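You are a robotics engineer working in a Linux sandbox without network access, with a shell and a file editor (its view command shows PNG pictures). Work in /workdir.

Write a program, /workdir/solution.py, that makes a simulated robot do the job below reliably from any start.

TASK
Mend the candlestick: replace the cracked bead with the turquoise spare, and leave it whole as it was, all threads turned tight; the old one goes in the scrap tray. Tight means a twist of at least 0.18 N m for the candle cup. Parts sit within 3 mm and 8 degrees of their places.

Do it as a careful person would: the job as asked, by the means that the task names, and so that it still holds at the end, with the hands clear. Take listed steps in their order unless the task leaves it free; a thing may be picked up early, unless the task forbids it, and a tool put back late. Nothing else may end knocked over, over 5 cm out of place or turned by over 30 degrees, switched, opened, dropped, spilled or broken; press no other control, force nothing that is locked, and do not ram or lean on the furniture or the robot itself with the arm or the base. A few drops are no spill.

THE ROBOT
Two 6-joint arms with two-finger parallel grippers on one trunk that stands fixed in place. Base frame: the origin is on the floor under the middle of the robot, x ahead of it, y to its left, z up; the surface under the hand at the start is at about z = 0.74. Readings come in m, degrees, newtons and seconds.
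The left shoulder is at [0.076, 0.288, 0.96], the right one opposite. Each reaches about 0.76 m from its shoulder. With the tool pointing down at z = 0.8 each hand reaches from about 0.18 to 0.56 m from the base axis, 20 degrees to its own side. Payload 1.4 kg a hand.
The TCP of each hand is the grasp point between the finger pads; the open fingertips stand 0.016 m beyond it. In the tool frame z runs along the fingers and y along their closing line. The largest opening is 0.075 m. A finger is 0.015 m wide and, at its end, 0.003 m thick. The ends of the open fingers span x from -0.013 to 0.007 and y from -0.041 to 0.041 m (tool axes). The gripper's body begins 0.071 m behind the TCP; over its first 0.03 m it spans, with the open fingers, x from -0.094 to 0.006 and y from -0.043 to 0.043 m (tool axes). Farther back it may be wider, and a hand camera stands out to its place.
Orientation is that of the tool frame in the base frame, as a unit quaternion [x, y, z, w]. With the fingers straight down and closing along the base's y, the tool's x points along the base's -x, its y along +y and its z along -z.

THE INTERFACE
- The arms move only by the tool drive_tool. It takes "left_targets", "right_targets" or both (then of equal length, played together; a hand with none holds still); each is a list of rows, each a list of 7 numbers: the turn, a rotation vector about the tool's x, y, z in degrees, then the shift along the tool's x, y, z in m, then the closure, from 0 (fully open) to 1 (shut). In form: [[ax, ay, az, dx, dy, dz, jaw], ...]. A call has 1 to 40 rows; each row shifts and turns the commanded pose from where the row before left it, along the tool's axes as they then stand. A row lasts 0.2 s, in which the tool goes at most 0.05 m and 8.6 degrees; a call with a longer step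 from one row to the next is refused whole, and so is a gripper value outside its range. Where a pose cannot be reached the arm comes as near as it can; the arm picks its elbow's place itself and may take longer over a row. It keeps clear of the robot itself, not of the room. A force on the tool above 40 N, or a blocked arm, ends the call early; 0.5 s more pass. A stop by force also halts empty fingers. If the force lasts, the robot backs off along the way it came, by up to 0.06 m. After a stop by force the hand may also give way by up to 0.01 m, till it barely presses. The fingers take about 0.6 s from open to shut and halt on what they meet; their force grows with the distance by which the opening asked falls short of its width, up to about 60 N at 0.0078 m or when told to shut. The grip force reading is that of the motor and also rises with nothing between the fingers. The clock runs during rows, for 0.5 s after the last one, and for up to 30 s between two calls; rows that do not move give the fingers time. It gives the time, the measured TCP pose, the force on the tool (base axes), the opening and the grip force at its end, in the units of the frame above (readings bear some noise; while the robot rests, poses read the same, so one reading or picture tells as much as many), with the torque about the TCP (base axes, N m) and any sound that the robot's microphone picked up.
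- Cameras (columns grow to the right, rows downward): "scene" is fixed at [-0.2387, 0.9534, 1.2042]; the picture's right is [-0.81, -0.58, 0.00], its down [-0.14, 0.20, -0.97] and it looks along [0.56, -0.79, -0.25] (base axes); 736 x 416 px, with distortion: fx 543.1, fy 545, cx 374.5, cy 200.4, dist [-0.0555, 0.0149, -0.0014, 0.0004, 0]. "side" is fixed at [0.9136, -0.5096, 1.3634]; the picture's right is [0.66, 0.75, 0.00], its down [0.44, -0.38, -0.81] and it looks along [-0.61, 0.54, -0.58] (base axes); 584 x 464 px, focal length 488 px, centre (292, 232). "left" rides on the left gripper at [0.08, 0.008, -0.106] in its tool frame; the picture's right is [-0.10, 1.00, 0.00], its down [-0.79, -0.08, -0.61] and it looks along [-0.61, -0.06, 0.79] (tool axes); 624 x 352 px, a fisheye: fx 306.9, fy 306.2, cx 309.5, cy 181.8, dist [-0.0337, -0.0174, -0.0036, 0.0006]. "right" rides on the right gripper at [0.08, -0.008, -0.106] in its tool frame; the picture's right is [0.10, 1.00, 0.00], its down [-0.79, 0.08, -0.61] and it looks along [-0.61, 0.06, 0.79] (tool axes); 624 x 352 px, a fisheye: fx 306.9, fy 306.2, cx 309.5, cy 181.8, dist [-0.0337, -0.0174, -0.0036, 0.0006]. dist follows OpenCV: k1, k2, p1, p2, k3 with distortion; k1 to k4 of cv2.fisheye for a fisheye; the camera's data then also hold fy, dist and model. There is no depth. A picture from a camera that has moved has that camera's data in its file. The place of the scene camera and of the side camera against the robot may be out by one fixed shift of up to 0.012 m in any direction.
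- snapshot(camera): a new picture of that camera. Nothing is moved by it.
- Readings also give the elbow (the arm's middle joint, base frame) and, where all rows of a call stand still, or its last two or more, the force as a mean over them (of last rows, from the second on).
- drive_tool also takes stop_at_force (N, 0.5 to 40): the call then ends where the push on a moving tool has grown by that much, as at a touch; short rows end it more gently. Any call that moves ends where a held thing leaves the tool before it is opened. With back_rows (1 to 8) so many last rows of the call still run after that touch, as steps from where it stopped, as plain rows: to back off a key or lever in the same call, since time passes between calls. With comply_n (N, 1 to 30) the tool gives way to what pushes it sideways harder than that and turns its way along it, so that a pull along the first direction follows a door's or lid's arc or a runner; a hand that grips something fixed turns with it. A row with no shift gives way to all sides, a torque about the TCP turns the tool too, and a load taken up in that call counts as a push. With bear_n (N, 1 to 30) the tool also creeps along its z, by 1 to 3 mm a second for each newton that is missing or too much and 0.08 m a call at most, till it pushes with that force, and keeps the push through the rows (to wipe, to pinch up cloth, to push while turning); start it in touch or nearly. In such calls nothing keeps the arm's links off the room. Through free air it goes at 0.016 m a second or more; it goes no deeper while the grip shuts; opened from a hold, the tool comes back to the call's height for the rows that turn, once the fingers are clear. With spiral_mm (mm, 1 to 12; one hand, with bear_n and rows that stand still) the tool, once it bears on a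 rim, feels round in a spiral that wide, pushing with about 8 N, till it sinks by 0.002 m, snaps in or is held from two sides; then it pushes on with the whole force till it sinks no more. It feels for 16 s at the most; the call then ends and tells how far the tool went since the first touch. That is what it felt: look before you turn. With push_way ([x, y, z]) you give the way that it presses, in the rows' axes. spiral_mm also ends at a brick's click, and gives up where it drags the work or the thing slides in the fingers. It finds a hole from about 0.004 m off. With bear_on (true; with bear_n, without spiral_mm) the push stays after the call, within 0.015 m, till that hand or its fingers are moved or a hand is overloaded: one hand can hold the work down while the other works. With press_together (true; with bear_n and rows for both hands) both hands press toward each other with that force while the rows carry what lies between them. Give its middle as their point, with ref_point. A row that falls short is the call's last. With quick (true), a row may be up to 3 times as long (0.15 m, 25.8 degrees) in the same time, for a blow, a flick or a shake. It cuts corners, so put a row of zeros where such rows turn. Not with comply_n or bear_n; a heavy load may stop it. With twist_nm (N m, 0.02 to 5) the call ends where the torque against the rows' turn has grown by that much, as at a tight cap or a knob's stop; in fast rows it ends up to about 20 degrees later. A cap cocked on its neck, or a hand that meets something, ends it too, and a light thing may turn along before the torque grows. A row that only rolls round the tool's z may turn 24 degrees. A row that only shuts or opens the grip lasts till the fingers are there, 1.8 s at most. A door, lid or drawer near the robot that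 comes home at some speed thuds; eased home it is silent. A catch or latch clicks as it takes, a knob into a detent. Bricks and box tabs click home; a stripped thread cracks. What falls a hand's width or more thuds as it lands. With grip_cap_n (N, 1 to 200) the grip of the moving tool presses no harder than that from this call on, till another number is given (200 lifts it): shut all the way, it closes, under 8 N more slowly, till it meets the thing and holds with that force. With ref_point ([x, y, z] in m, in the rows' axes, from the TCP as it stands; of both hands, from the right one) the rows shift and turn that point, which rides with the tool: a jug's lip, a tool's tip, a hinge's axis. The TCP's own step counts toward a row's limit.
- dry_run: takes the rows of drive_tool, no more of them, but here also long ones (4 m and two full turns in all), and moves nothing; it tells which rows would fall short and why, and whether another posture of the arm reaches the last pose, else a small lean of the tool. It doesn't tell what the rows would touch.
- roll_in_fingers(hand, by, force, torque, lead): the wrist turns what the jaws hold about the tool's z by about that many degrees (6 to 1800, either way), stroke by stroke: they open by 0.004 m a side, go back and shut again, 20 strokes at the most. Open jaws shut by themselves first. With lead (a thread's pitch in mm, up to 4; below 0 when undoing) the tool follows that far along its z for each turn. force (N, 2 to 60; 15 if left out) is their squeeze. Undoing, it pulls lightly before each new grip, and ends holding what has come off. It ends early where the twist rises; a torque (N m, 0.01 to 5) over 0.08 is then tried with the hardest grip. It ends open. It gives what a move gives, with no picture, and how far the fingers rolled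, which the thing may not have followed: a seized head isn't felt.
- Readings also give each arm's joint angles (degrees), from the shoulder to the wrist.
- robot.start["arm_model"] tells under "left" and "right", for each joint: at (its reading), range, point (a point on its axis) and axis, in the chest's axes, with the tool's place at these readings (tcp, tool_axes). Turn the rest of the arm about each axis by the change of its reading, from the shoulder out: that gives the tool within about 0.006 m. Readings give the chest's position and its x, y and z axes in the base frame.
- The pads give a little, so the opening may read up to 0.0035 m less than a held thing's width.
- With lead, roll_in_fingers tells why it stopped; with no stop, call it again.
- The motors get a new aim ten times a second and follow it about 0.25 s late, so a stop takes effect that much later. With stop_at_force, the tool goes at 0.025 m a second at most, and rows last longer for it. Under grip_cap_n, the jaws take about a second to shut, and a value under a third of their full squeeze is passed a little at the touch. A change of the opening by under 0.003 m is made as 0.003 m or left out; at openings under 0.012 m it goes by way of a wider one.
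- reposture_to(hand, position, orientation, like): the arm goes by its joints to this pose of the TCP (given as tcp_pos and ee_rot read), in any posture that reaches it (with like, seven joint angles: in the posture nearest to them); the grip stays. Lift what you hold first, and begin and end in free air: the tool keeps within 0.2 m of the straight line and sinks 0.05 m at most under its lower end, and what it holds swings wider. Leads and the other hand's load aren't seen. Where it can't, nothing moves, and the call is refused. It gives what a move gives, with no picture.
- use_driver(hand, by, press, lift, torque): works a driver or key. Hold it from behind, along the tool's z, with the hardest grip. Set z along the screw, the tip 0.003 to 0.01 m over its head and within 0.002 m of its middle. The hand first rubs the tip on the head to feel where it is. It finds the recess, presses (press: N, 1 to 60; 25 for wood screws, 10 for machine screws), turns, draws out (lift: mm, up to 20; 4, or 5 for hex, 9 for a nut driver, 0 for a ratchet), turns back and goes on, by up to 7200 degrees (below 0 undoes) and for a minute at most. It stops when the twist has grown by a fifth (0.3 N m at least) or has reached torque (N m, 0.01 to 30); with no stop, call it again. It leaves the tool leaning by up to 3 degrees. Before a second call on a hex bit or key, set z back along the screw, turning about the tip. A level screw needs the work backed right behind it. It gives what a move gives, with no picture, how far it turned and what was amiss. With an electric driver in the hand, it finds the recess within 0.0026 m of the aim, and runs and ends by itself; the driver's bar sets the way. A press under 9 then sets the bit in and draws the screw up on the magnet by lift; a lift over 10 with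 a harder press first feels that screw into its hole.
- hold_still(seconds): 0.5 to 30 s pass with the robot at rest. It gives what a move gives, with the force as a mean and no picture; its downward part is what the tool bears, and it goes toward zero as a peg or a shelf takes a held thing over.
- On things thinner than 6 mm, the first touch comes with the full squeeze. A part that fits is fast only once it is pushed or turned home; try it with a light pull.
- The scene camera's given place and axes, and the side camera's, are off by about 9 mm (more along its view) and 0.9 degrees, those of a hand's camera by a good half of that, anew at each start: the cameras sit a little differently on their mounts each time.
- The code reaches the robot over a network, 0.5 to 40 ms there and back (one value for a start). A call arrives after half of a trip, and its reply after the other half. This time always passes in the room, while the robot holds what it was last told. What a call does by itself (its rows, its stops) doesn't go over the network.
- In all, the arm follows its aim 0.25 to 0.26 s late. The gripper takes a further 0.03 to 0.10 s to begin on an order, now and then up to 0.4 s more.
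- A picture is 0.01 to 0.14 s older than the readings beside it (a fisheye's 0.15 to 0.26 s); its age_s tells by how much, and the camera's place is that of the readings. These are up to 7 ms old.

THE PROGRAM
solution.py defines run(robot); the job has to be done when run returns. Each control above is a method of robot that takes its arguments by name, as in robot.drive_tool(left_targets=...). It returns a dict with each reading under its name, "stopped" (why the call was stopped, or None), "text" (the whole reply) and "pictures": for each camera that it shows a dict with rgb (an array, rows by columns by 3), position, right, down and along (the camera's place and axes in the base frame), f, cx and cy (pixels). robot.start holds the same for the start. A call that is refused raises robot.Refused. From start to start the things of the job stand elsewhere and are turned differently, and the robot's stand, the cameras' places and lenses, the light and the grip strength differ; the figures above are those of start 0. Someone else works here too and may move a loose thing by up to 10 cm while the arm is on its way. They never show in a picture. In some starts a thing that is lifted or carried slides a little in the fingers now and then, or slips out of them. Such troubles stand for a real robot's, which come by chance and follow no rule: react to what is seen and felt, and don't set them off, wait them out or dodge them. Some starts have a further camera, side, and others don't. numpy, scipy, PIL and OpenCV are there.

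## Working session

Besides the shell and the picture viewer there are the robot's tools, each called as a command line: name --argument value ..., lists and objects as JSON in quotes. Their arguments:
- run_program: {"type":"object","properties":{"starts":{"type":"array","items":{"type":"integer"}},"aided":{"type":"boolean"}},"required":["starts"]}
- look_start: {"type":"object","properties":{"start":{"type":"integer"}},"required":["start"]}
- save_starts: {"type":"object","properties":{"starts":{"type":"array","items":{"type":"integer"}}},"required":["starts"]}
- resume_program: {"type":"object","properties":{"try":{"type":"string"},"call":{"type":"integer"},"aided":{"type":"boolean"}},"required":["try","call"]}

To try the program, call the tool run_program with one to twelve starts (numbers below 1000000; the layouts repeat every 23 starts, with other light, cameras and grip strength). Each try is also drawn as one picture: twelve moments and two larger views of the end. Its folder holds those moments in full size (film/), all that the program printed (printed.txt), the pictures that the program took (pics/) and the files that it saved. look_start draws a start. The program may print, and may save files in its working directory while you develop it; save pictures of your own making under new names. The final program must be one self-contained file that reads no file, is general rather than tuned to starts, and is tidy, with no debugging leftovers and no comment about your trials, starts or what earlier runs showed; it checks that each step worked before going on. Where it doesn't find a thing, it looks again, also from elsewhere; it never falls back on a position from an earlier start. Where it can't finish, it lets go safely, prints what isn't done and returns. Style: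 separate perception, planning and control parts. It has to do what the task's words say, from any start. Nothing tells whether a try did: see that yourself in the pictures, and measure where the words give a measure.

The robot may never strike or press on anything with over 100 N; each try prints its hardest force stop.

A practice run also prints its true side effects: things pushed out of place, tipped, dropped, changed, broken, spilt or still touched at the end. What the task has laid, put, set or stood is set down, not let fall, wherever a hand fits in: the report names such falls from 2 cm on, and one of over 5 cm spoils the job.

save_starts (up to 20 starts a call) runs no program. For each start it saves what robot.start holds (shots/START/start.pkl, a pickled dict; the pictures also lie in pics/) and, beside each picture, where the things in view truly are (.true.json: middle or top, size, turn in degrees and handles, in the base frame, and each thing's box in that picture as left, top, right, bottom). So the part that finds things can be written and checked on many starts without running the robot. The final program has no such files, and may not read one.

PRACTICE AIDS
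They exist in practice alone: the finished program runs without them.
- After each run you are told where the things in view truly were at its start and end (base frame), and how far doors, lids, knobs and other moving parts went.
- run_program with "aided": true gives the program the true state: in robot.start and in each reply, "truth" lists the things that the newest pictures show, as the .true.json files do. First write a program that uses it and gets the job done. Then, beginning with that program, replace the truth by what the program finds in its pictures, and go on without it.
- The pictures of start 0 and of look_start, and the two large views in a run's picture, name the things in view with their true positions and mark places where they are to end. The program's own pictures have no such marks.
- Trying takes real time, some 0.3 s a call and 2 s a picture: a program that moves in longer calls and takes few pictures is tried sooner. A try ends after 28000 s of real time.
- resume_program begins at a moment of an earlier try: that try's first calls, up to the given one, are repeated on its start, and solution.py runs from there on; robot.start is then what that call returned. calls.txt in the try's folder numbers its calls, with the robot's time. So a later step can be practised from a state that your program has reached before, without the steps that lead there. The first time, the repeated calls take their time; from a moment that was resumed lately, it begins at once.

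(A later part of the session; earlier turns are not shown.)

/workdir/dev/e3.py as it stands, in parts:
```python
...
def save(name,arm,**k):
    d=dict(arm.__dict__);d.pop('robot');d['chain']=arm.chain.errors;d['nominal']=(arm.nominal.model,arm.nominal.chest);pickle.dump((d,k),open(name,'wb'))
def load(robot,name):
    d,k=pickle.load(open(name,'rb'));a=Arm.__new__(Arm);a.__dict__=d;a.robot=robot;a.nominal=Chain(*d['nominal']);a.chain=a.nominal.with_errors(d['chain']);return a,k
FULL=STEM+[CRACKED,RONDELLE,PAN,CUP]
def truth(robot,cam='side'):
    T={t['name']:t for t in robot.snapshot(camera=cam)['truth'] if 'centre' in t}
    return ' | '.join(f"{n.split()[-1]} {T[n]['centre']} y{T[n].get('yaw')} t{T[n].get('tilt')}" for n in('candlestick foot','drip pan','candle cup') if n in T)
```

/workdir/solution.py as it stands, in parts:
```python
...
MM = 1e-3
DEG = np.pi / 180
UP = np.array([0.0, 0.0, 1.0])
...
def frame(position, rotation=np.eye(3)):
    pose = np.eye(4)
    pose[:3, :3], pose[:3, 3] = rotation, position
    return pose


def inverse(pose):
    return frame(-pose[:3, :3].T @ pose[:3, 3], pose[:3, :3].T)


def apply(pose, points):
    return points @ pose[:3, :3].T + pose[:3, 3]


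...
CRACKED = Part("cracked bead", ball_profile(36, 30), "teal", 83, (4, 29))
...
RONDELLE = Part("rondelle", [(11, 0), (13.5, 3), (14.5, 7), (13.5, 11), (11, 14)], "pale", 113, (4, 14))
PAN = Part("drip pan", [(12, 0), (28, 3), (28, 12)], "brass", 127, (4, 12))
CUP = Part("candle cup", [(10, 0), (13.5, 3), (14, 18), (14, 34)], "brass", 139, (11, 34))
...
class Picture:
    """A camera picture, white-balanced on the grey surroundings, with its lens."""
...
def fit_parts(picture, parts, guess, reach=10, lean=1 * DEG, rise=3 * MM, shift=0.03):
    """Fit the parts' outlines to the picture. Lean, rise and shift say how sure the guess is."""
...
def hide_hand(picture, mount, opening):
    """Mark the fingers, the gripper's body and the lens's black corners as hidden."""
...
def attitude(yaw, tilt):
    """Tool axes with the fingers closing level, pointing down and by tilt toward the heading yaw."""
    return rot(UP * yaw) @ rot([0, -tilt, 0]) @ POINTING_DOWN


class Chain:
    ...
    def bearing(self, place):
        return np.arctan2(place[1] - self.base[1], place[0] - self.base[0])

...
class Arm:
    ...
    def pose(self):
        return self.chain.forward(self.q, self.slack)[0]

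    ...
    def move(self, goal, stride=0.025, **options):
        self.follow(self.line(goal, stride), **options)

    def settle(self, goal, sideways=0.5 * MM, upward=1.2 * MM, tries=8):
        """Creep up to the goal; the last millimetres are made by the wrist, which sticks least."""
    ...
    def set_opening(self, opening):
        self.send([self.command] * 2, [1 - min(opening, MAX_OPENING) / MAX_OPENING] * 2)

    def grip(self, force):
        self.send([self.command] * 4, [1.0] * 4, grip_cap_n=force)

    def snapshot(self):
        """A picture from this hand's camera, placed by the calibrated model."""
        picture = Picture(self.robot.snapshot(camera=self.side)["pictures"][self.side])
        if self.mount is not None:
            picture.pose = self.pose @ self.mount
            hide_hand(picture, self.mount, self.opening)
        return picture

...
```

View /workdir/runs/005_start10/film.png

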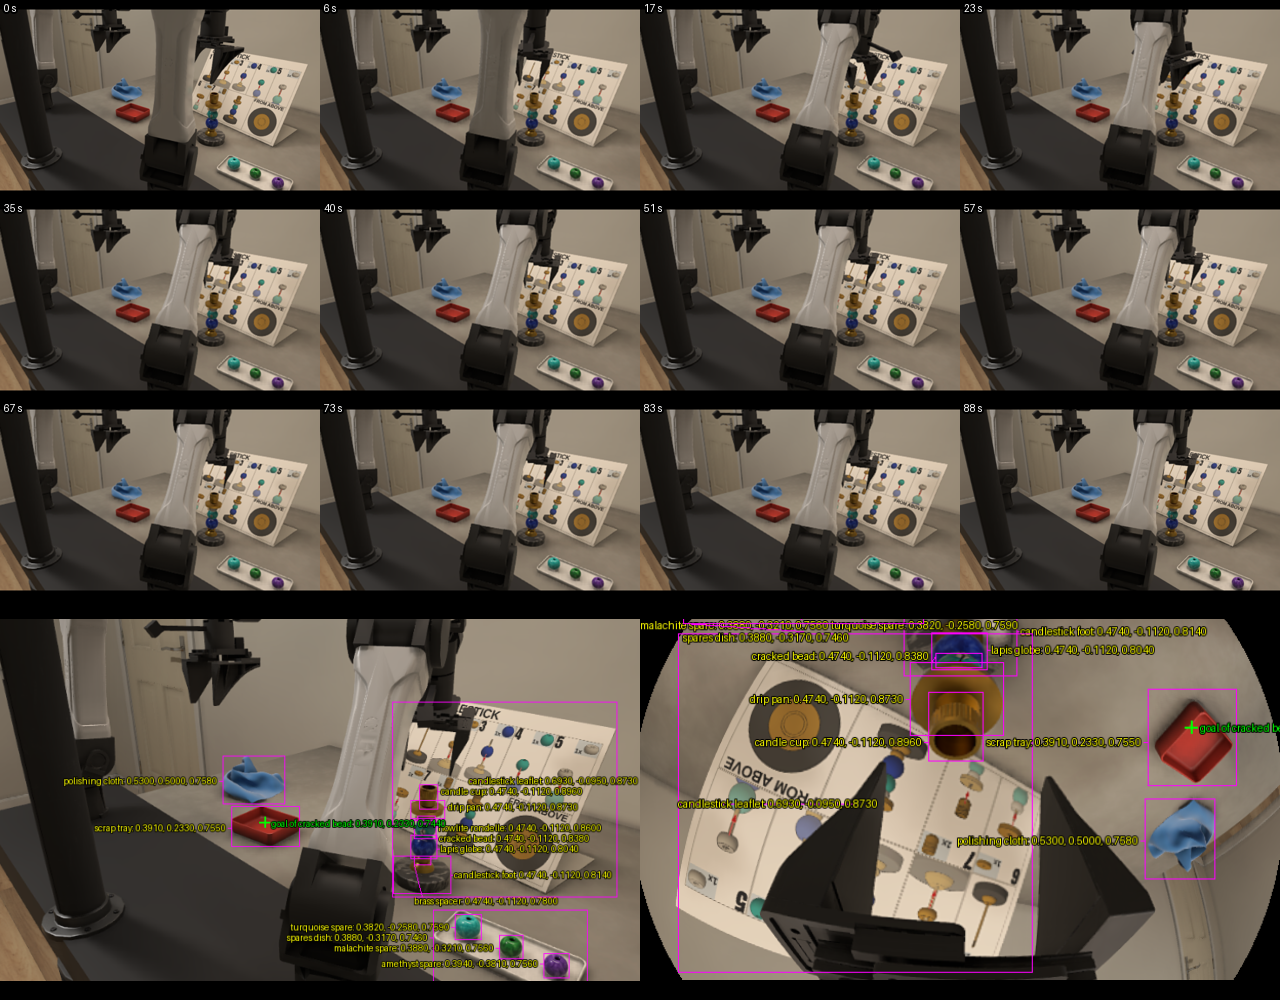

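```bash
cd /workdir; cat > dev/e4.py <<'EOF'
def run(robot):
    arm,k=load(robot,'/workdir/runs/005_start10/a.pkl');foot=k['foot'];b=arm.chain.bearing(foot)
    def rep(s): print(s,'pos',(arm.position-foot)*1e3,'F',arm.force,'T',arm.torque,'w',arm.opening,arm.squeeze,truth(robot))
    P=foot+UP*(.139+.022)
    G=lambda yaw,dz=0: frame(P+UP*dz,attitude(b+yaw*DEG,12*DEG))
    arm.set_opening(.05)
    arm.move(G(-40,.03));arm.move(G(-40));arm.settle(G(-40));rep('at');arm.snapshot()
    arm.grip(30);rep('grip');arm.snapshot()
    for y in (-30,-20,0,20,40):
        arm.move(G(y),learn=False);rep(y)
    arm.snapshot()
    for i in range(3):
        arm.set_opening(.045);rep('open')
        arm.move(G(-40));arm.settle(G(-40));arm.grip(30);rep('grip')
        arm.move(G(40),learn=False);rep('turned')
    arm.snapshot()
    save('a.pkl',arm,foot=foot)
EOF
cat src/*.py dev/e3.py dev/e4.py > solution.py
```

```text
(no output)
```

resume_program --try "005_start10" --call 75 --aided true

```text
start 10: the program ran to its end; ended at 151 s after 51 calls; force stops 0; side effects: candle cup is still touched; picture: runs/006_start10/film.png
truly, at the start (base frame, m): candlestick foot middle [0.474, -0.112, 0.814], turned 50.0 degrees; brass spacer middle [0.474, -0.112, 0.78], turned 50.0 degrees; lapis globe middle [0.474, -0.112, 0.804], turned 50.0 degrees; turquoise spare middle [0.382, -0.258, 0.759], turned 95.0 degrees; howlite rondelle middle [0.474, -0.112, 0.86], turned 50.0 degrees; drip pan middle [0.474, -0.112, 0.873], turned 50.0 degrees; candle cup middle [0.474, -0.112, 0.896], turned 50.0 degrees; cracked bead middle [0.474, -0.112, 0.838], turned 50.0 degrees; scrap tray top [0.391, 0.233, 0.744], turned -81.0 degrees; scrap tray middle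 [0.391, 0.233, 0.755], turned -81.0 degrees; malachite spare middle [0.388, -0.321, 0.756], turned 95.0 degrees; spares dish middle [0.388, -0.317, 0.746], turned -85.0 degrees; amethyst spare middle [0.394, -0.381, 0.756], turned 95.0 degrees; polishing cloth middle [0.53, 0.5, 0.758], its own corners [[0.582, 0.576, 0.741], [0.531, 0.583, 0.748], [0.507, 0.406, 0.741], [0.613, 0.486, 0.753]], 29% lying open
truly, at the end (base frame, m): candlestick foot middle [0.473, -0.113, 0.814], turned 52.0 degrees; brass spacer middle [0.473, -0.113, 0.78], turned 52.0 degrees; lapis globe middle [0.473, -0.113, 0.804], turned 52.0 degrees; turquoise spare middle [0.382, -0.258, 0.759], turned 95.0 degrees; howlite rondelle middle [0.473, -0.113, 0.86], turned 53.0 degrees; drip pan middle [0.473, -0.113, 0.873], turned 53.0 degrees; candle cup middle [0.473, -0.113, 0.897], turned 8.0 degrees; cracked bead middle [0.473, -0.113, 0.838], turned 53.0 degrees; scrap tray top [0.391, 0.233, 0.744], turned -81.0 degrees; candlestick leaflet middle [0.693, -0.095, 0.873], turned -96.0 degrees; malachite spare middle [0.388, -0.321, 0.756], turned 95.0 degrees; spares dish middle [0.388, -0.317, 0.746], turned -85.0 degrees; scrap tray middle [0.391, 0.233, 0.755], turned -81.0 degrees; amethyst spare middle [0.394, -0.381, 0.756], turned 95.0 degrees; polishing cloth middle [0.53, 0.5, 0.758], its own corners [[0.582, 0.576, 0.741], [0.531, 0.583, 0.748], [0.507, 0.406, 0.741], [0.613, 0.486, 0.753]], 29% lying open
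3, 0.814] y51.0 t0 | pan [0.473, -0.113, 0.873] y51.0 t0 | cup [0.473, -0.113, 0.896] y69.0 t0
0 pos [ -0.08  -0.35 161.68] F [ 0.  -0.2 -0.5] T [-0.12 -0.05 -0.04] w 0.0278 29.1 foot [0.473, -0.113, 0.814] y51.0 t0 | pan [0.473, -0.113, 0.873] y51.0 t0 | cup [0.473, -0.113, 0.896] y90.0 t0
20 pos [ -0.18   0.43 161.53] F [ 0.9 -1.  -0.5] T [ 0.02 -0.05 -0.05] w 0.0278 28.9 foot [0.473, -0.113, 0.814] y51.0 t0 | pan [0.473, -0.113, 0.873] y51.0 t0 | cup [0.473, -0.113, 0.896] y110.0 t0
40 pos [  0.06  -0.28 161.85] F [-2.5 -1.4  0.2] T [-0.03 -0.27 -0.09] w 0.0278 28.9 foot [0.473, -0.113, 0.814] y51.0 t0 | pan [0.473, -0.113, 0.873] y51.0 t0 | cup [0.473, -0.113, 0.896] y130.0 t0
open pos [ -0.26   0.73 161.75] F [-1.8 -0.6 -0.1] T [-0.01 -0.01 -0.06] w 0.0447 0.1 foot [0.473, -0.113, 0.814] y51.0 t0 | pan [0.473, -0.113, 0.873] y51.0 t0 | cup [0.473, -0.113, 0.896] y130.0 t0
grip pos [ -0.94  -0.74 161.52] F [-4.4 -2.3 -0.4] T [ 0.05 -0.06  0.03] w 0.0276 28.5 foot [0.473, -0.113, 0.814] y51.0 t0 | pan [0.473, -0.113, 0.873] y51.0 t0 | cup [0.473, -0.113, 0.896] y130.0 t0
turned pos [ -0.32  -0.9  162.07] F [1.1 0.6 0.6] T [-0.1  -0.17 -0.01] w 0.0276 28.2 foot [0.473, -0.113, 0.814] y52.0 t0 | pan [0.473, -0.113, 0.873] y53.0 t0 | cup [0.473, -0.113, 0.896] y-151.0 t0
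open pos [ -0.6   -0.36 161.83] F [-0.6  0.1  0.5] T [-0.06 -0.04 -0.04] w 0.0447 0.1 foot [0.473, -0.113, 0.814] y52.0 t0 | pan [0.473, -0.113, 0.873] y53.0 t0 | cup [0.473, -0.113, 0.896] y-151.0 t0
grip pos [ -0.3   -0.63 159.77] F [ 0.4 -0.2  0.5] T [ 0.14 -0.04  0.01] w 0.0276 29.0 foot [0.473, -0.113, 0.814] y52.0 t0 | pan [0.473, -0.113, 0.873] y53.0 t0 | cup [0.473, -0.113, 0.896] y-151.0 t0
turned pos [ -0.21  -0.41 160.13] F [-0.5  0.  -0.5] T [-0.11 -0.19 -0.03] w 0.0273 29.3 foot [0.473, -0.113, 0.814] y52.0 t0 | pan [0.473, -0.113, 0.873] y53.0 t0 | cup [0.473, -0.113, 0.896] y-71.0 t0
open pos [  0.07  -0.55 160.25] F [-4.3 -1.7 -2.5] T [ 0.03 -0.09 -0.07] w 0.0455 0.0 foot [0.473, -0.113, 0.814] y52.0 t0 | pan [0.473, -0.113, 0.873] y53.0 t0 | cup [0.473, -0.113, 0.896] y-71.0 t0
grip pos [  0.09  -1.21 160.29] F [ 1.   0.  -0.6] T [-0.08  0.01 -0.03] w 0.0278 29.1 foot [0.473, -0.113, 0.814] y52.0 t0 | pan [0.473, -0.113, 0.873] y53.0 t0 | cup [0.473, -0.113, 0.896] y-71.0 t0
turned pos [ -0.92  -0.13 160.41] F [-1.2 -1.4 -0.4] T [ 0.02 -0.03  0.02] w 0.0278 29.1 foot [0.473, -0.113, 0.814] y52.0 t0 | pan [0.473, -0.113, 0.873] y53.0 t0 | cup [0.473, -0.113, 0.897] y8.0 t0
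```

```bash
cd /workdir; cat runs/006_start10/printed.txt | head -5; tail -3 runs/006_start10/calls.txt; ls runs/006_start10/pics; python3 -c "
import cv2,glob,numpy as np
f=sorted(glob.glob('runs/006_start10/pics/*right.png'));print(f)
im=[cv2.imread(x) for x in f[-4:]]
cv2.imwrite('pics/z.png',np.vstack([np.hstack(im[:2]),np.hstack(im[2:4])]))"
```

```text
at pos [  0.4    0.22 161.17] F [-2.1 -1.1 -2.2] T [ 0.06 -0.01  0.02] w 0.0497 0.0 foot [0.474, -0.112, 0.814] y50.0 t0 | pan [0.474, -0.112, 0.873] y50.0 t0 | cup [0.474, -0.112, 0.896] y50.0 t0
grip pos [  0.28  -0.35 161.7 ] F [2.8 0.9 1. ] T [0.04 0.08 0.03] w 0.0278 28.8 foot [0.474, -0.112, 0.814] y50.0 t0 | pan [0.474, -0.112, 0.873] y50.0 t0 | cup [0.474, -0.112, 0.896] y50.0 t0
-30 pos [ -0.32  -0.09 161.5 ] F [-3.3 -2.4  0.4] T [ 0.11 -0.06 -0.09] w 0.0278 28.4 foot [0.473, -0.113, 0.814] y50.0 t0 | pan [0.473, -0.113, 0.873] y51.0 t0 | cup [0.473, -0.113, 0.896] y59.0 t0
-20 pos [ -0.08  -0.17 161.76] F [3.1 1.4 0.9] T [-0.13  0.03 -0.02] w 0.0278 28.2 foot [0.473, -0.113, 0.814] y51.0 t0 | pan [0.473, -0.113, 0.873] y51.0 t0 | cup [0.473, -0.113, 0.896] y69.0 t0
0 pos [ -0.08  -0.35 161.68] F [ 0.  -0.2 -0.5] T [-0.12 -0.05 -0.04] w 0.0278 29.1 foot [0.473, -0.113, 0.814] y51.0 t0 | pan [0.473, -0.113, 0.873] y51.0 t0 | cup [0.473, -0.113, 0.896] y90.0 t0
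124 151.2 s drive_tool
125 151.2 s snapshot
126 151.3 s snapshot
091_side.json
091_side.png
100_side.json
100_side.png
101_right.json
101_right.png
104_side.json
104_side.png
105_right.json
105_right.png
107_side.json
107_side.png
109_side.json
109_side.png
111_side.json
111_side.png
114_side.json
114_side.png
116_side.json
116_side.png
117_right.json
117_right.png
119_side.json
119_side.png
125_side.json
125_side.png
128_side.json
128_side.png
130_side.json
130_side.png
138_side.json
138_side.png
141_side.json
141_side.png
143_side.json
143_side.png
148_side.json
148_side.png
150_side.json
150_side.png
151_right.json
151_right.png
['runs/006_start10/pics/101_right.png', 'runs/006_start10/pics/105_right.png', 'runs/006_start10/pics/117_right.png', 'runs/006_start10/pics/151_right.png']
```

View /workdir/pics/z.png

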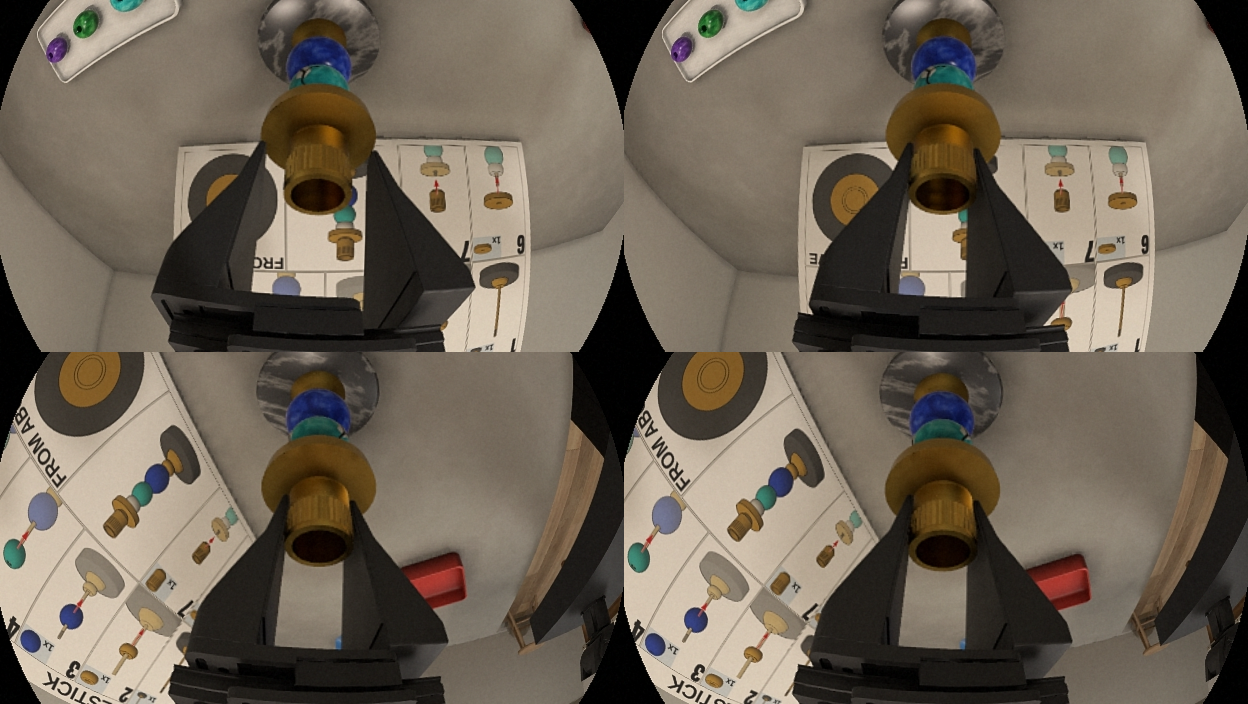

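```bash
cd /workdir; cat > dev/e4.py <<'EOF'
def tr(robot,names=('candlestick foot','candle cup'),cam='side'):
    T={t['name']:t for t in robot.snapshot(camera=cam)['truth'] if 'centre' in t}
    return ' | '.join(f"{n.split()[-1]} {[round(v*1e3) for v in T[n]['centre']]} y{T[n].get('yaw')} t{T[n].get('tilt')}" for n in names if n in T)
def run(robot):
    arm,k=load(robot,'/workdir/runs/006_start10/a.pkl');foot=k['foot'];b=arm.chain.bearing(foot)
    def rep(s): print(s,(arm.position-foot)*1e3,'F',arm.force,'Tz',arm.torque[2],tr(robot))
    P=foot+UP*(.139+.023)
    G=lambda yaw,dz=0: frame(P+UP*dz,attitude(b+yaw*DEG,14*DEG))
    for i in range(12):
        arm.set_opening(.045);
        p=arm.snapshot();f=fit_parts(p,FULL[:-1],frame(foot),6,.4*DEG,1.5*MM);c=fit_parts(p,[CUP],f.pose@frame(UP*(.141+i*.0004)),6,.3*DEG,5*MM,.3*MM)
        dz=(inverse(f.pose)@c.pose)[2,3]-.139
        print('gap',round(dz*1e3,2),round(c.score,2),end=' ')
        arm.move(G(-55,dz));arm.settle(G(-55,dz));arm.grip(20)
        arm.move(G(55,dz+.001),learn=False);rep(i)
    save('a.pkl',arm,foot=foot)
EOF
cat src/*.py dev/e3.py dev/e4.py > solution.py
```

```text
(no output)
```

resume_program --try "006_start10" --call 126 --aided true

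```text
start 10: the program ran to its end; ended at 347 s after 95 calls; force stops 0; side effects: candle cup is still touched; picture: runs/007_start10/film.png
truly, at the start (base frame, m): candlestick foot middle [0.474, -0.112, 0.814], turned 50.0 degrees; brass spacer middle [0.474, -0.112, 0.78], turned 50.0 degrees; lapis globe middle [0.474, -0.112, 0.804], turned 50.0 degrees; turquoise spare middle [0.382, -0.258, 0.759], turned 95.0 degrees; howlite rondelle middle [0.474, -0.112, 0.86], turned 50.0 degrees; drip pan middle [0.474, -0.112, 0.873], turned 50.0 degrees; candle cup middle [0.474, -0.112, 0.896], turned 50.0 degrees; cracked bead middle [0.474, -0.112, 0.838], turned 50.0 degrees; scrap tray top [0.391, 0.233, 0.744], turned -81.0 degrees; scrap tray middle [0.391, 0.233, 0.755], turned -81.0 degrees; malachite spare middle [0.388, -0.321, 0.756], turned 95.0 degrees; spares dish middle [0.388, -0.317, 0.746], turned -85.0 degrees; amethyst spare middle [0.394, -0.381, 0.756], turned 95.0 degrees; polishing cloth middle [0.53, 0.5, 0.758], its own corners [[0.582, 0.576, 0.741], [0.531, 0.583, 0.748], [0.507, 0.406, 0.741], [0.613, 0.486, 0.753]], 29% lying open
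truly, at the end (base frame, m): candlestick foot middle [0.473, -0.114, 0.814], turned 53.0 degrees; brass spacer middle [0.473, -0.114, 0.78], turned 53.0 degrees; lapis globe middle [0.473, -0.114, 0.804], turned 53.0 degrees; turquoise spare middle [0.382, -0.258, 0.759], turned 95.0 degrees; howlite rondelle middle [0.473, -0.114, 0.86], turned 54.0 degrees; drip pan middle [0.473, -0.114, 0.873], turned 54.0 degrees; candle cup middle [0.473, -0.114, 0.9], turned -116.0 degrees; cracked bead middle [0.473, -0.114, 0.838], turned 53.0 degrees; scrap tray top [0.391, 0.233, 0.744], turned -81.0 degrees; candlestick leaflet middle [0.693, -0.095, 0.873], turned -96.0 degrees; malachite spare middle [0.388, -0.321, 0.756], turned 95.0 degrees; spares dish middle [0.388, -0.317, 0.746], turned -85.0 degrees; scrap tray middle [0.391, 0.233, 0.755], turned -81.0 degrees; amethyst spare middle [0.394, -0.381, 0.756], turned 95.0 degrees; polishing cloth middle [0.53, 0.5, 0.758], its own corners [[0.582, 0.576, 0.741], [0.531, 0.583, 0.748], [0.507, 0.406, 0.741], [0.613, 0.486, 0.753]], 29% lying open
gap 0.71 0.41 0 [ -0.71  -0.15 164.74] F [1.6 0.7 0.6] Tz 0.0 foot [473, -113, 814] y52.0 t0 | cup [473, -113, 897] y119.0 t0
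gap 0.85 0.41 1 [ -1.    -0.27 162.98] F [-3.7 -1.4 -0.2] Tz -0.01 foot [473, -113, 814] y52.0 t0 | cup [473, -113, 897] y-133.0 t0
gap 1.11 0.4 2 [ -1.    -1.83 163.06] F [-1.3 -0.1 -0.1] Tz -0.03 foot [473, -113, 814] y53.0 t0 | cup [473, -113, 898] y-23.0 t0
gap 1.61 0.34 3 [ -1.4   -1.41 162.45] F [ 2.2 -0.8  0.8] Tz -0.02 foot [473, -113, 814] y53.0 t0 | cup [473, -113, 898] y87.0 t0
gap 1.82 0.39 4 [ -1.33  -1.   163.72] F [-3.9 -0.7  0.9] Tz 0.02 foot [473, -113, 814] y53.0 t0 | cup [473, -113, 898] y-164.0 t0
gap 2.15 0.37 5 [ -1.18  -1.06 162.14] F [-4.5 -2.3  0.1] Tz -0.07 foot [473, -113, 814] y53.0 t0 | cup [473, -113, 898] y-54.0 t0
gap 2.5 0.36 6 [ -1.17  -1.75 164.6 ] F [-1.5 -0.3 -0.5] Tz -0.04 foot [473, -113, 814] y53.0 t0 | cup [473, -113, 899] y56.0 t0
gap 2.75 0.38 7 [ -1.17  -0.3  165.46] F [-7.1 -3.5  0.3] Tz 0.06 foot [473, -113, 814] y53.0 t0 | cup [473, -113, 899] y165.0 t0
gap 2.95 0.39 8 [ -1.18  -0.92 165.2 ] F [2.  0.2 0.6] Tz 0.01 foot [473, -114, 814] y53.0 t0 | cup [473, -114, 899] y-85.0 t0
gap 3.3 0.35 9 [ -1.01  -1.17 166.47] F [-2.2 -1.1 -0.2] Tz -0.03 foot [473, -114, 814] y53.0 t0 | cup [473, -114, 900] y25.0 t0
gap 3.65 0.38 10 [ -0.95  -1.02 167.26] F [-0.9  0.2  0. ] Tz -0.02 foot [473, -114, 814] y53.0 t0 | cup [473, -114, 900] y132.0 t0
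gap 3.86 0.38 11 [ -0.98  -0.11 166.61] F [ 0.9 -0.1  1.6] Tz -0.05 foot [473, -114, 814] y53.0 t0 | cup [473, -114, 900] y-116.0 t0
```

```bash
cd /workdir; cat >> dev/e3.py <<'EOF'
def tr(robot,names=('candlestick foot','candle cup'),cam='side'):
    T={t['name']:t for t in robot.snapshot(camera=cam)['truth'] if 'centre' in t}
    return ' | '.join(f"{n.split()[-1]} {[round(v*1e3) for v in T[n]['centre']]} y{T[n].get('yaw')} t{T[n].get('tilt')}" for n in names if n in T)
EOF
cat > dev/e4.py <<'EOF'
def run(robot):
    arm,k=load(robot,'/workdir/runs/007_start10/a.pkl');foot=k['foot'];b=arm.chain.bearing(foot)
    def rep(s): print(s,(arm.position-foot)*1e3,'F',arm.force,'Tz',arm.torque[2],tr(robot))
    P=foot+UP*(.139+.023)
    G=lambda yaw,dz=0: frame(P+UP*dz,attitude(b+yaw*DEG,14*DEG))
    dz=.004
    def gap():
        p=arm.snapshot();f=fit_parts(p,FULL[:-1],frame(foot),6,.4*DEG,2.5*MM);c=fit_parts(p,[CUP],f.pose@frame(UP*(.139+dz)),8,.3*DEG,5*MM,.3*MM)
        g=(inverse(f.pose)@c.pose)[2,3]-.139
        print('gap',round(g*1e3,2),round(c.score,2),'foot z',round((f.pose[2,3]-foot[2])*1e3,1),end=' ');return g
    for i in range(16):
        arm.set_opening(.045);dz=gap()
        arm.move(G(-55,dz));arm.settle(G(-55,dz));arm.grip(20)
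        arm.move(G(55,dz+.001),learn=False)
        arm.move(G(55,dz+.004),learn=False);g=gap();rep(i)
        if g>dz+.002: break
        arm.move(G(55,dz),learn=False)
    save('a.pkl',arm,foot=foot,dz=dz)
EOF
cat src/*.py dev/e3.py dev/e4.py > solution.py; tail -1 runs/007_start10/calls.txt
```

```text
221 346.6 s snapshot
```

resume_program --try "007_start10" --call 221 --aided true

```text
start 10: the program ran to its end; ended at 453 s after 63 calls; force stops 0; side effects: candle cup is still touched; picture: runs/008_start10/film.png
truly, at the start (base frame, m): candlestick foot middle [0.474, -0.112, 0.814], turned 50.0 degrees; brass spacer middle [0.474, -0.112, 0.78], turned 50.0 degrees; lapis globe middle [0.474, -0.112, 0.804], turned 50.0 degrees; turquoise spare middle [0.382, -0.258, 0.759], turned 95.0 degrees; howlite rondelle middle [0.474, -0.112, 0.86], turned 50.0 degrees; drip pan middle [0.474, -0.112, 0.873], turned 50.0 degrees; candle cup middle [0.474, -0.112, 0.896], turned 50.0 degrees; cracked bead middle [0.474, -0.112, 0.838], turned 50.0 degrees; scrap tray top [0.391, 0.233, 0.744], turned -81.0 degrees; scrap tray middle [0.391, 0.233, 0.755], turned -81.0 degrees; malachite spare middle [0.388, -0.321, 0.756], turned 95.0 degrees; spares dish middle [0.388, -0.317, 0.746], turned -85.0 degrees; amethyst spare middle [0.394, -0.381, 0.756], turned 95.0 degrees; polishing cloth middle [0.53, 0.5, 0.758], its own corners [[0.582, 0.576, 0.741], [0.531, 0.583, 0.748], [0.507, 0.406, 0.741], [0.613, 0.486, 0.753]], 29% lying open
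truly, at the end (base frame, m): candlestick foot middle [0.473, -0.114, 0.814], turned 53.0 degrees; brass spacer middle [0.473, -0.114, 0.78], turned 54.0 degrees; lapis globe middle [0.473, -0.114, 0.804], turned 54.0 degrees; turquoise spare middle [0.382, -0.258, 0.759], turned 95.0 degrees; howlite rondelle middle [0.473, -0.114, 0.86], turned 54.0 degrees; drip pan middle [0.473, -0.114, 0.873], turned 54.0 degrees; candle cup middle [0.473, -0.113, 0.904], turned 68.0 degrees; cracked bead middle [0.473, -0.114, 0.838], turned 54.0 degrees; scrap tray top [0.391, 0.233, 0.744], turned -81.0 degrees; candlestick leaflet middle [0.693, -0.095, 0.873], turned -96.0 degrees; malachite spare middle [0.388, -0.321, 0.756], turned 95.0 degrees; spares dish middle [0.388, -0.317, 0.746], turned -85.0 degrees; scrap tray middle [0.391, 0.233, 0.755], turned -81.0 degrees; amethyst spare middle [0.394, -0.381, 0.756], turned 95.0 degrees; polishing cloth middle [0.53, 0.5, 0.758], its own corners [[0.582, 0.576, 0.741], [0.531, 0.583, 0.748], [0.507, 0.406, 0.741], [0.613, 0.486, 0.753]], 29% lying open
gap 4.18 0.35 foot z 0.6 gap 4.34 0.46 foot z 0.7 0 [ -1.23  -0.94 166.77] F [ 1.8 -0.2  0.4] Tz -0.02 foot [473, -114, 814] y53.0 t0 | cup [473, -114, 901] y-6.0 t0
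gap 4.41 0.39 foot z 0.6 gap 4.64 0.43 foot z 1.0 1 [ -1.12  -0.98 165.74] F [ 1.7  1.3 -0.7] Tz 0.02 foot [473, -114, 814] y53.0 t0 | cup [473, -114, 901] y103.0 t0
gap 4.75 0.38 foot z 0.6 gap 4.86 0.48 foot z 0.6 2 [ -1.08  -1.17 169.51] F [-5.7 -2.6 -4.3] Tz -0.07 foot [473, -114, 814] y53.0 t0 | cup [473, -114, 901] y-148.0 t0
gap 4.95 0.39 foot z 0.4 gap 5.29 0.44 foot z 1.1 3 [ -1.33  -1.85 167.35] F [4.  2.  0.2] Tz -0.05 foot [473, -114, 814] y53.0 t0 | cup [473, -114, 902] y-38.0 t0
gap 5.35 0.37 foot z 0.6 gap 8.47 0.44 foot z 1.0 4 [ -0.66  -0.39 169.43] F [-0.3 -0.1 -0.3] Tz -0.01 foot [473, -114, 814] y53.0 t0 | cup [473, -113, 904] y68.0 t1
```

```bash
cd /workdir
cat > dev/lay.py <<'EOF'
import json,glob,numpy as np,cv2
L={}
for s in range(40):
    T=L.setdefault(s%23,{})
    for f in glob.glob(f'/workdir/shots/{s}/pics/*.true.json'):
        for t in json.load(open(f))['things']:
            if 'centre' in t and (s<23 or t['name'] not in T): T[t['name']]=t
if __name__=='__main__':
    ims=[]
    for s in range(23):
        T=L[s];im=np.full((260,320,3),255,np.uint8);k=260
        P=lambda p:(int(160-p[1]*k),int(250-p[0]*k))
        for y in(.3,-.3):
            cv2.circle(im,P((.06,y)),4,(0,0,0),-1)
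            cv2.circle(im,P((.06,y)),int(.5*k),(220,220,220),1)
        for n,c in(('scrap tray',(0,0,220)),('spares dish',(120,120,120)),('candlestick leaflet',(0,140,200))):
            if n in T:
                t=T[n];a=np.radians(t['yaw']);R=np.array([[np.cos(a),-np.sin(a)],[np.sin(a),np.cos(a)]])
                pts=[P(np.array(t['centre'][:2])+R@(np.array(t['size'][:2])/2*d)) for d in((1,1),(1,-1),(-1,-1),(-1,1))]
                cv2.polylines(im,[np.array(pts)],True,c,1)
        for n,c in(('candlestick foot',(0,0,0)),('turquoise spare',(200,200,0)),('malachite spare',(0,160,0)),('amethyst spare',(160,0,160))):
            if n in T: cv2.circle(im,P(T[n]['centre']),int(T[n]['size'][0]/2*k),c,-1)
        if 'polishing cloth' in T: cv2.polylines(im,[np.array([P(p) for p in T['polishing cloth']['corners']])],True,(255,150,0),1)
        cv2.putText(im,str(s),(4,16),0,.6,(0,0,0),1);cv2.rectangle(im,(0,0),(319,259),(0,0,0));ims.append(im)
    ims.append(ims[0]*0)
    cv2.imwrite('/workdir/pics/z.png',np.vstack([np.hstack(ims[i:i+6]) for i in range(0,24,6)]))
EOF
python3 dev/lay.py; tail -1 runs/008_start10/calls.txt
```

```text
284 453.2 s snapshot
```

View /workdir/pics/z.png

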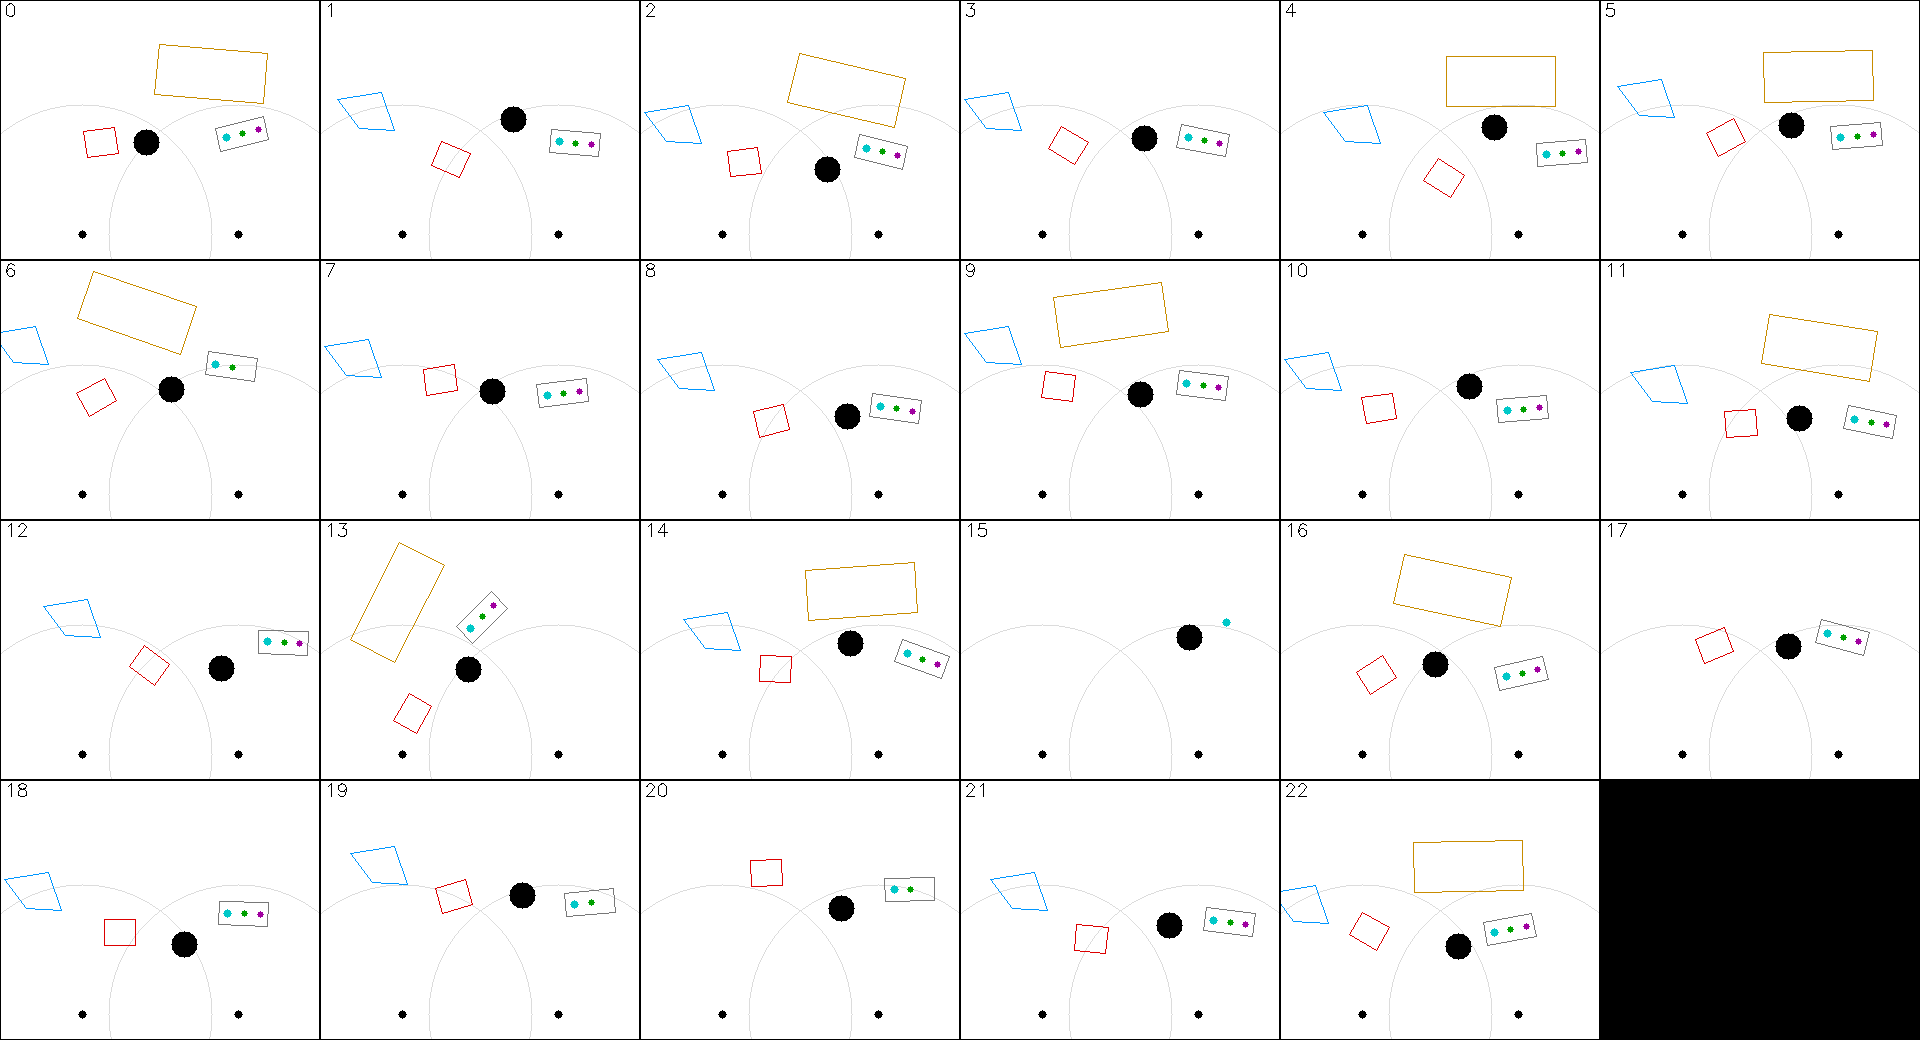

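```bash
cd /workdir; cat >> dev/e3.py <<'EOF'
LOG=[]
def shot(arm,tag):
    d=arm.robot.snapshot(camera=arm.side);p=Picture(d['pictures'][arm.side]);p.pose=arm.pose@arm.mount;hide_hand(p,arm.mount,arm.opening)
    LOG.append(dict(tag=tag,pic=d['pictures'][arm.side],pose=p.pose,tool=arm.pose,mount=arm.mount,opening=arm.opening,truth=d.get('truth')));return p
EOF
cat > dev/e4.py <<'EOF'
def run(robot):
    arm,k=load(robot,'/workdir/runs/008_start10/a.pkl');foot=k['foot'];b=arm.chain.bearing(foot)
    def A(p,yaw=0): return frame(p,attitude(arm.chain.bearing(p)+yaw*DEG,14*DEG))
    def rep(s,*n): print(s,(arm.position-foot)*1e3,'F',arm.force,'w',arm.opening,tr(robot,n,'right'))
    spots=[np.array([x,y,foot[2]]) for x,y in((.30,-.10),(.33,-.02),(.29,-.18),(.38,.04))]
    stack=list(FULL)
    for part,spot,h,name in zip([CUP,PAN,RONDELLE,CRACKED],spots,[.023,.019,.018,.019],['candle cup','drip pan','howlite rondelle','cracked bead']):
        if part is not CUP:
            arm.set_opening(min(.075,part.radius*2+.02))
            arm.move(A(foot+UP*.19));p=shot(arm,'over '+part.name);f=fit_parts(p,stack,frame(foot),6,.3*DEG,1*MM)
            c=apply(f.pose,UP*part.seat);foot[:2]=c[:2]
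            arm.move(A(foot+UP*(part.seat+h)));arm.settle(A(foot+UP*(part.seat+h)));shot(arm,'at '+part.name)
            arm.grip(20);shot(arm,'grip '+part.name);rep('grip',name)
        stack.pop()
        arm.move(A(foot+UP*(.148+h+.012)),stride=.006);shot(arm,'lifted '+part.name);rep('lifted',name,'candlestick foot')
        arm.move(A(foot+UP*(.148+h+.03)));shot(arm,'lifted2 '+part.name)
        arm.move(A(spot+UP*(.148+h+.03)));arm.move(A(spot+UP*(h+.02)));shot(arm,'down '+part.name)
        arm.move(A(spot+UP*(h-.001)),stride=.005);rep('set',name);shot(arm,'set '+part.name)
        arm.set_opening(min(.075,part.radius*2+.02));shot(arm,'open '+part.name);rep('open',name)
        arm.move(A(spot+UP*(h+.04)));shot(arm,'up '+part.name)
        arm.move(A(spot+UP*.19));shot(arm,'high '+part.name)
    pickle.dump(LOG,open('log.pkl','wb'))
    save('a.pkl',arm,foot=foot,spots=spots)
EOF
cat src/*.py dev/e3.py dev/e4.py > solution.py
```

```text
(no output)
```

resume_program --try "008_start10" --call 284 --aided true

```text
start 10: the program ran to its end; ended at 561 s after 106 calls; force stops 0; side effects: none; picture: runs/009_start10/film.png
truly, at the start (base frame, m): candlestick foot middle [0.474, -0.112, 0.814], turned 50.0 degrees; brass spacer middle [0.474, -0.112, 0.78], turned 50.0 degrees; lapis globe middle [0.474, -0.112, 0.804], turned 50.0 degrees; turquoise spare middle [0.382, -0.258, 0.759], turned 95.0 degrees; howlite rondelle middle [0.474, -0.112, 0.86], turned 50.0 degrees; drip pan middle [0.474, -0.112, 0.873], turned 50.0 degrees; candle cup middle [0.474, -0.112, 0.896], turned 50.0 degrees; cracked bead middle [0.474, -0.112, 0.838], turned 50.0 degrees; scrap tray top [0.391, 0.233, 0.744], turned -81.0 degrees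; scrap tray middle [0.391, 0.233, 0.755], turned -81.0 degrees; malachite spare middle [0.388, -0.321, 0.756], turned 95.0 degrees; spares dish middle [0.388, -0.317, 0.746], turned -85.0 degrees; amethyst spare middle [0.394, -0.381, 0.756], turned 95.0 degrees; polishing cloth middle [0.53, 0.5, 0.758], its own corners [[0.582, 0.576, 0.741], [0.531, 0.583, 0.748], [0.507, 0.406, 0.741], [0.613, 0.486, 0.753]], 29% lying open
truly, at the end (base frame, m): candlestick foot middle [0.473, -0.114, 0.814], turned 53.0 degrees; brass spacer middle [0.473, -0.114, 0.78], turned 54.0 degrees; lapis globe middle [0.473, -0.114, 0.804], turned 54.0 degrees; turquoise spare middle [0.382, -0.258, 0.759], turned 95.0 degrees; howlite rondelle middle [0.302, -0.183, 0.747], turned 57.0 degrees; drip pan middle [0.342, -0.024, 0.746], turned 77.0 degrees; candle cup middle [0.311, -0.105, 0.757], turned 27.0 degrees; cracked bead middle [0.394, 0.038, 0.755], turned 76.0 degrees; scrap tray top [0.391, 0.233, 0.744], turned -81.0 degrees; scrap tray middle [0.391, 0.233, 0.755], turned -81.0 degrees; candlestick leaflet middle [0.693, -0.095, 0.873], turned -96.0 degrees; malachite spare middle [0.388, -0.321, 0.756], turned 95.0 degrees; spares dish middle [0.388, -0.317, 0.746], turned -85.0 degrees; polishing cloth middle [0.53, 0.5, 0.758], its own corners [[0.582, 0.576, 0.741], [0.531, 0.583, 0.748], [0.507, 0.406, 0.741], [0.613, 0.486, 0.753]], 29% lying open
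lifted [ -0.21   0.51 180.84] F [3.2 2.  0.4] w 0.0273 cup [473, -112, 915] y13.0 t0 | foot [473, -114, 814] y53.0 t0
set [-162.03    8.53   21.86] F [ 0.3  0.3 -0.9] w 0.0273 cup [311, -104, 757] y27.0 t1
open [-162.23    8.81   21.86] F [-0.1  0.7  0.7] w 0.0484 cup [311, -105, 757] y27.0 t0
grip [ -0.1   -0.02 144.69] F [-1.4 -1.1 -0.3] w 0.0543 pan [473, -114, 873] y54.0 t0
lifted [ -0.57  -0.24 175.45] F [ 2.2  1.1 -0.6] w 0.0543 pan [472, -114, 903] y55.0 t0 | foot [473, -114, 814] y53.0 t0
set [-131.58   90.35   18.51] F [0.9 1.6 0.9] w 0.0543 pan [341, -24, 746] y77.0 t2
open [-131.22   90.72   18.41] F [-0.2  1.5  1.2] w 0.0749 pan [342, -24, 746] y77.0 t0
grip [ -0.02   0.42 131.91] F [2.5 1.5 0.9] w 0.0276 rondelle [473, -114, 860] y54.0 t0
lifted [  0.08  -0.24 176.68] F [ 0.5  0.5 -0.2] w 0.0276 rondelle [473, -115, 905] y55.0 t0 | foot [473, -114, 814] y53.0 t0
set [-170.71  -69.47   17.09] F [-2.5 -1.   1.6] w 0.0276 rondelle [301, -183, 747] y57.0 t0
open [-169.32  -69.     17.23] F [ 0.7  0.5 -0.4] w 0.0486 rondelle [302, -183, 747] y57.0 t0
grip [ -0.12   0.28 103.06] F [-1.1 -0.7 -0.1] w 0.0346 bead [473, -114, 838] y54.0 t0
lifted [ -0.19  -0.12 176.13] F [ 2.2  1.  -0.8] w 0.0346 bead [473, -114, 911] y54.0 t0 | foot [473, -114, 814] y53.0 t0
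set [-79.66 153.09  20.64] F [1.6 2.  1.8] w 0.0346 bead [394, 38, 755] y76.0 t0
open [-79.73 153.11  20.48] F [2.  1.4 0.8] w 0.0556 bead [394, 38, 755] y76.0 t0
```

```bash
cd /workdir
tail -1 runs/009_start10/calls.txt; cat > dev/show.py <<'EOF'
import pickle,cv2,numpy as np,sys
def sheet(ims,n,name='/workdir/pics/z.png'):
    ims=list(ims)
    while len(ims)%n: ims.append(ims[0]*0)
    cv2.imwrite(name,np.vstack([np.hstack(ims[i:i+n]) for i in range(0,len(ims),n)]))
def crop(e,box=(220,0,420,260),z=2):
    im=e['pic']['rgb'][box[1]:box[3],box[0]:box[2],::-1];im=cv2.resize(im,None,fx=z,fy=z,interpolation=cv2.INTER_CUBIC)
    im=np.clip((im/255.)**.8*280,0,255).astype(np.uint8)
    cv2.putText(im,e['tag'],(3,im.shape[0]-8),0,.55,(0,255,255),1);return im
EOF
python3 -c "
from dev.show import *
L=pickle.load(open('runs/009_start10/log.pkl','rb'))
sheet([crop(e,(240,0,400,240),2) for e in L if e['tag'].split()[0] in('lifted','lifted2','open','up','over')][:18],6)"
```

```text
390 560.6 s snapshot
```

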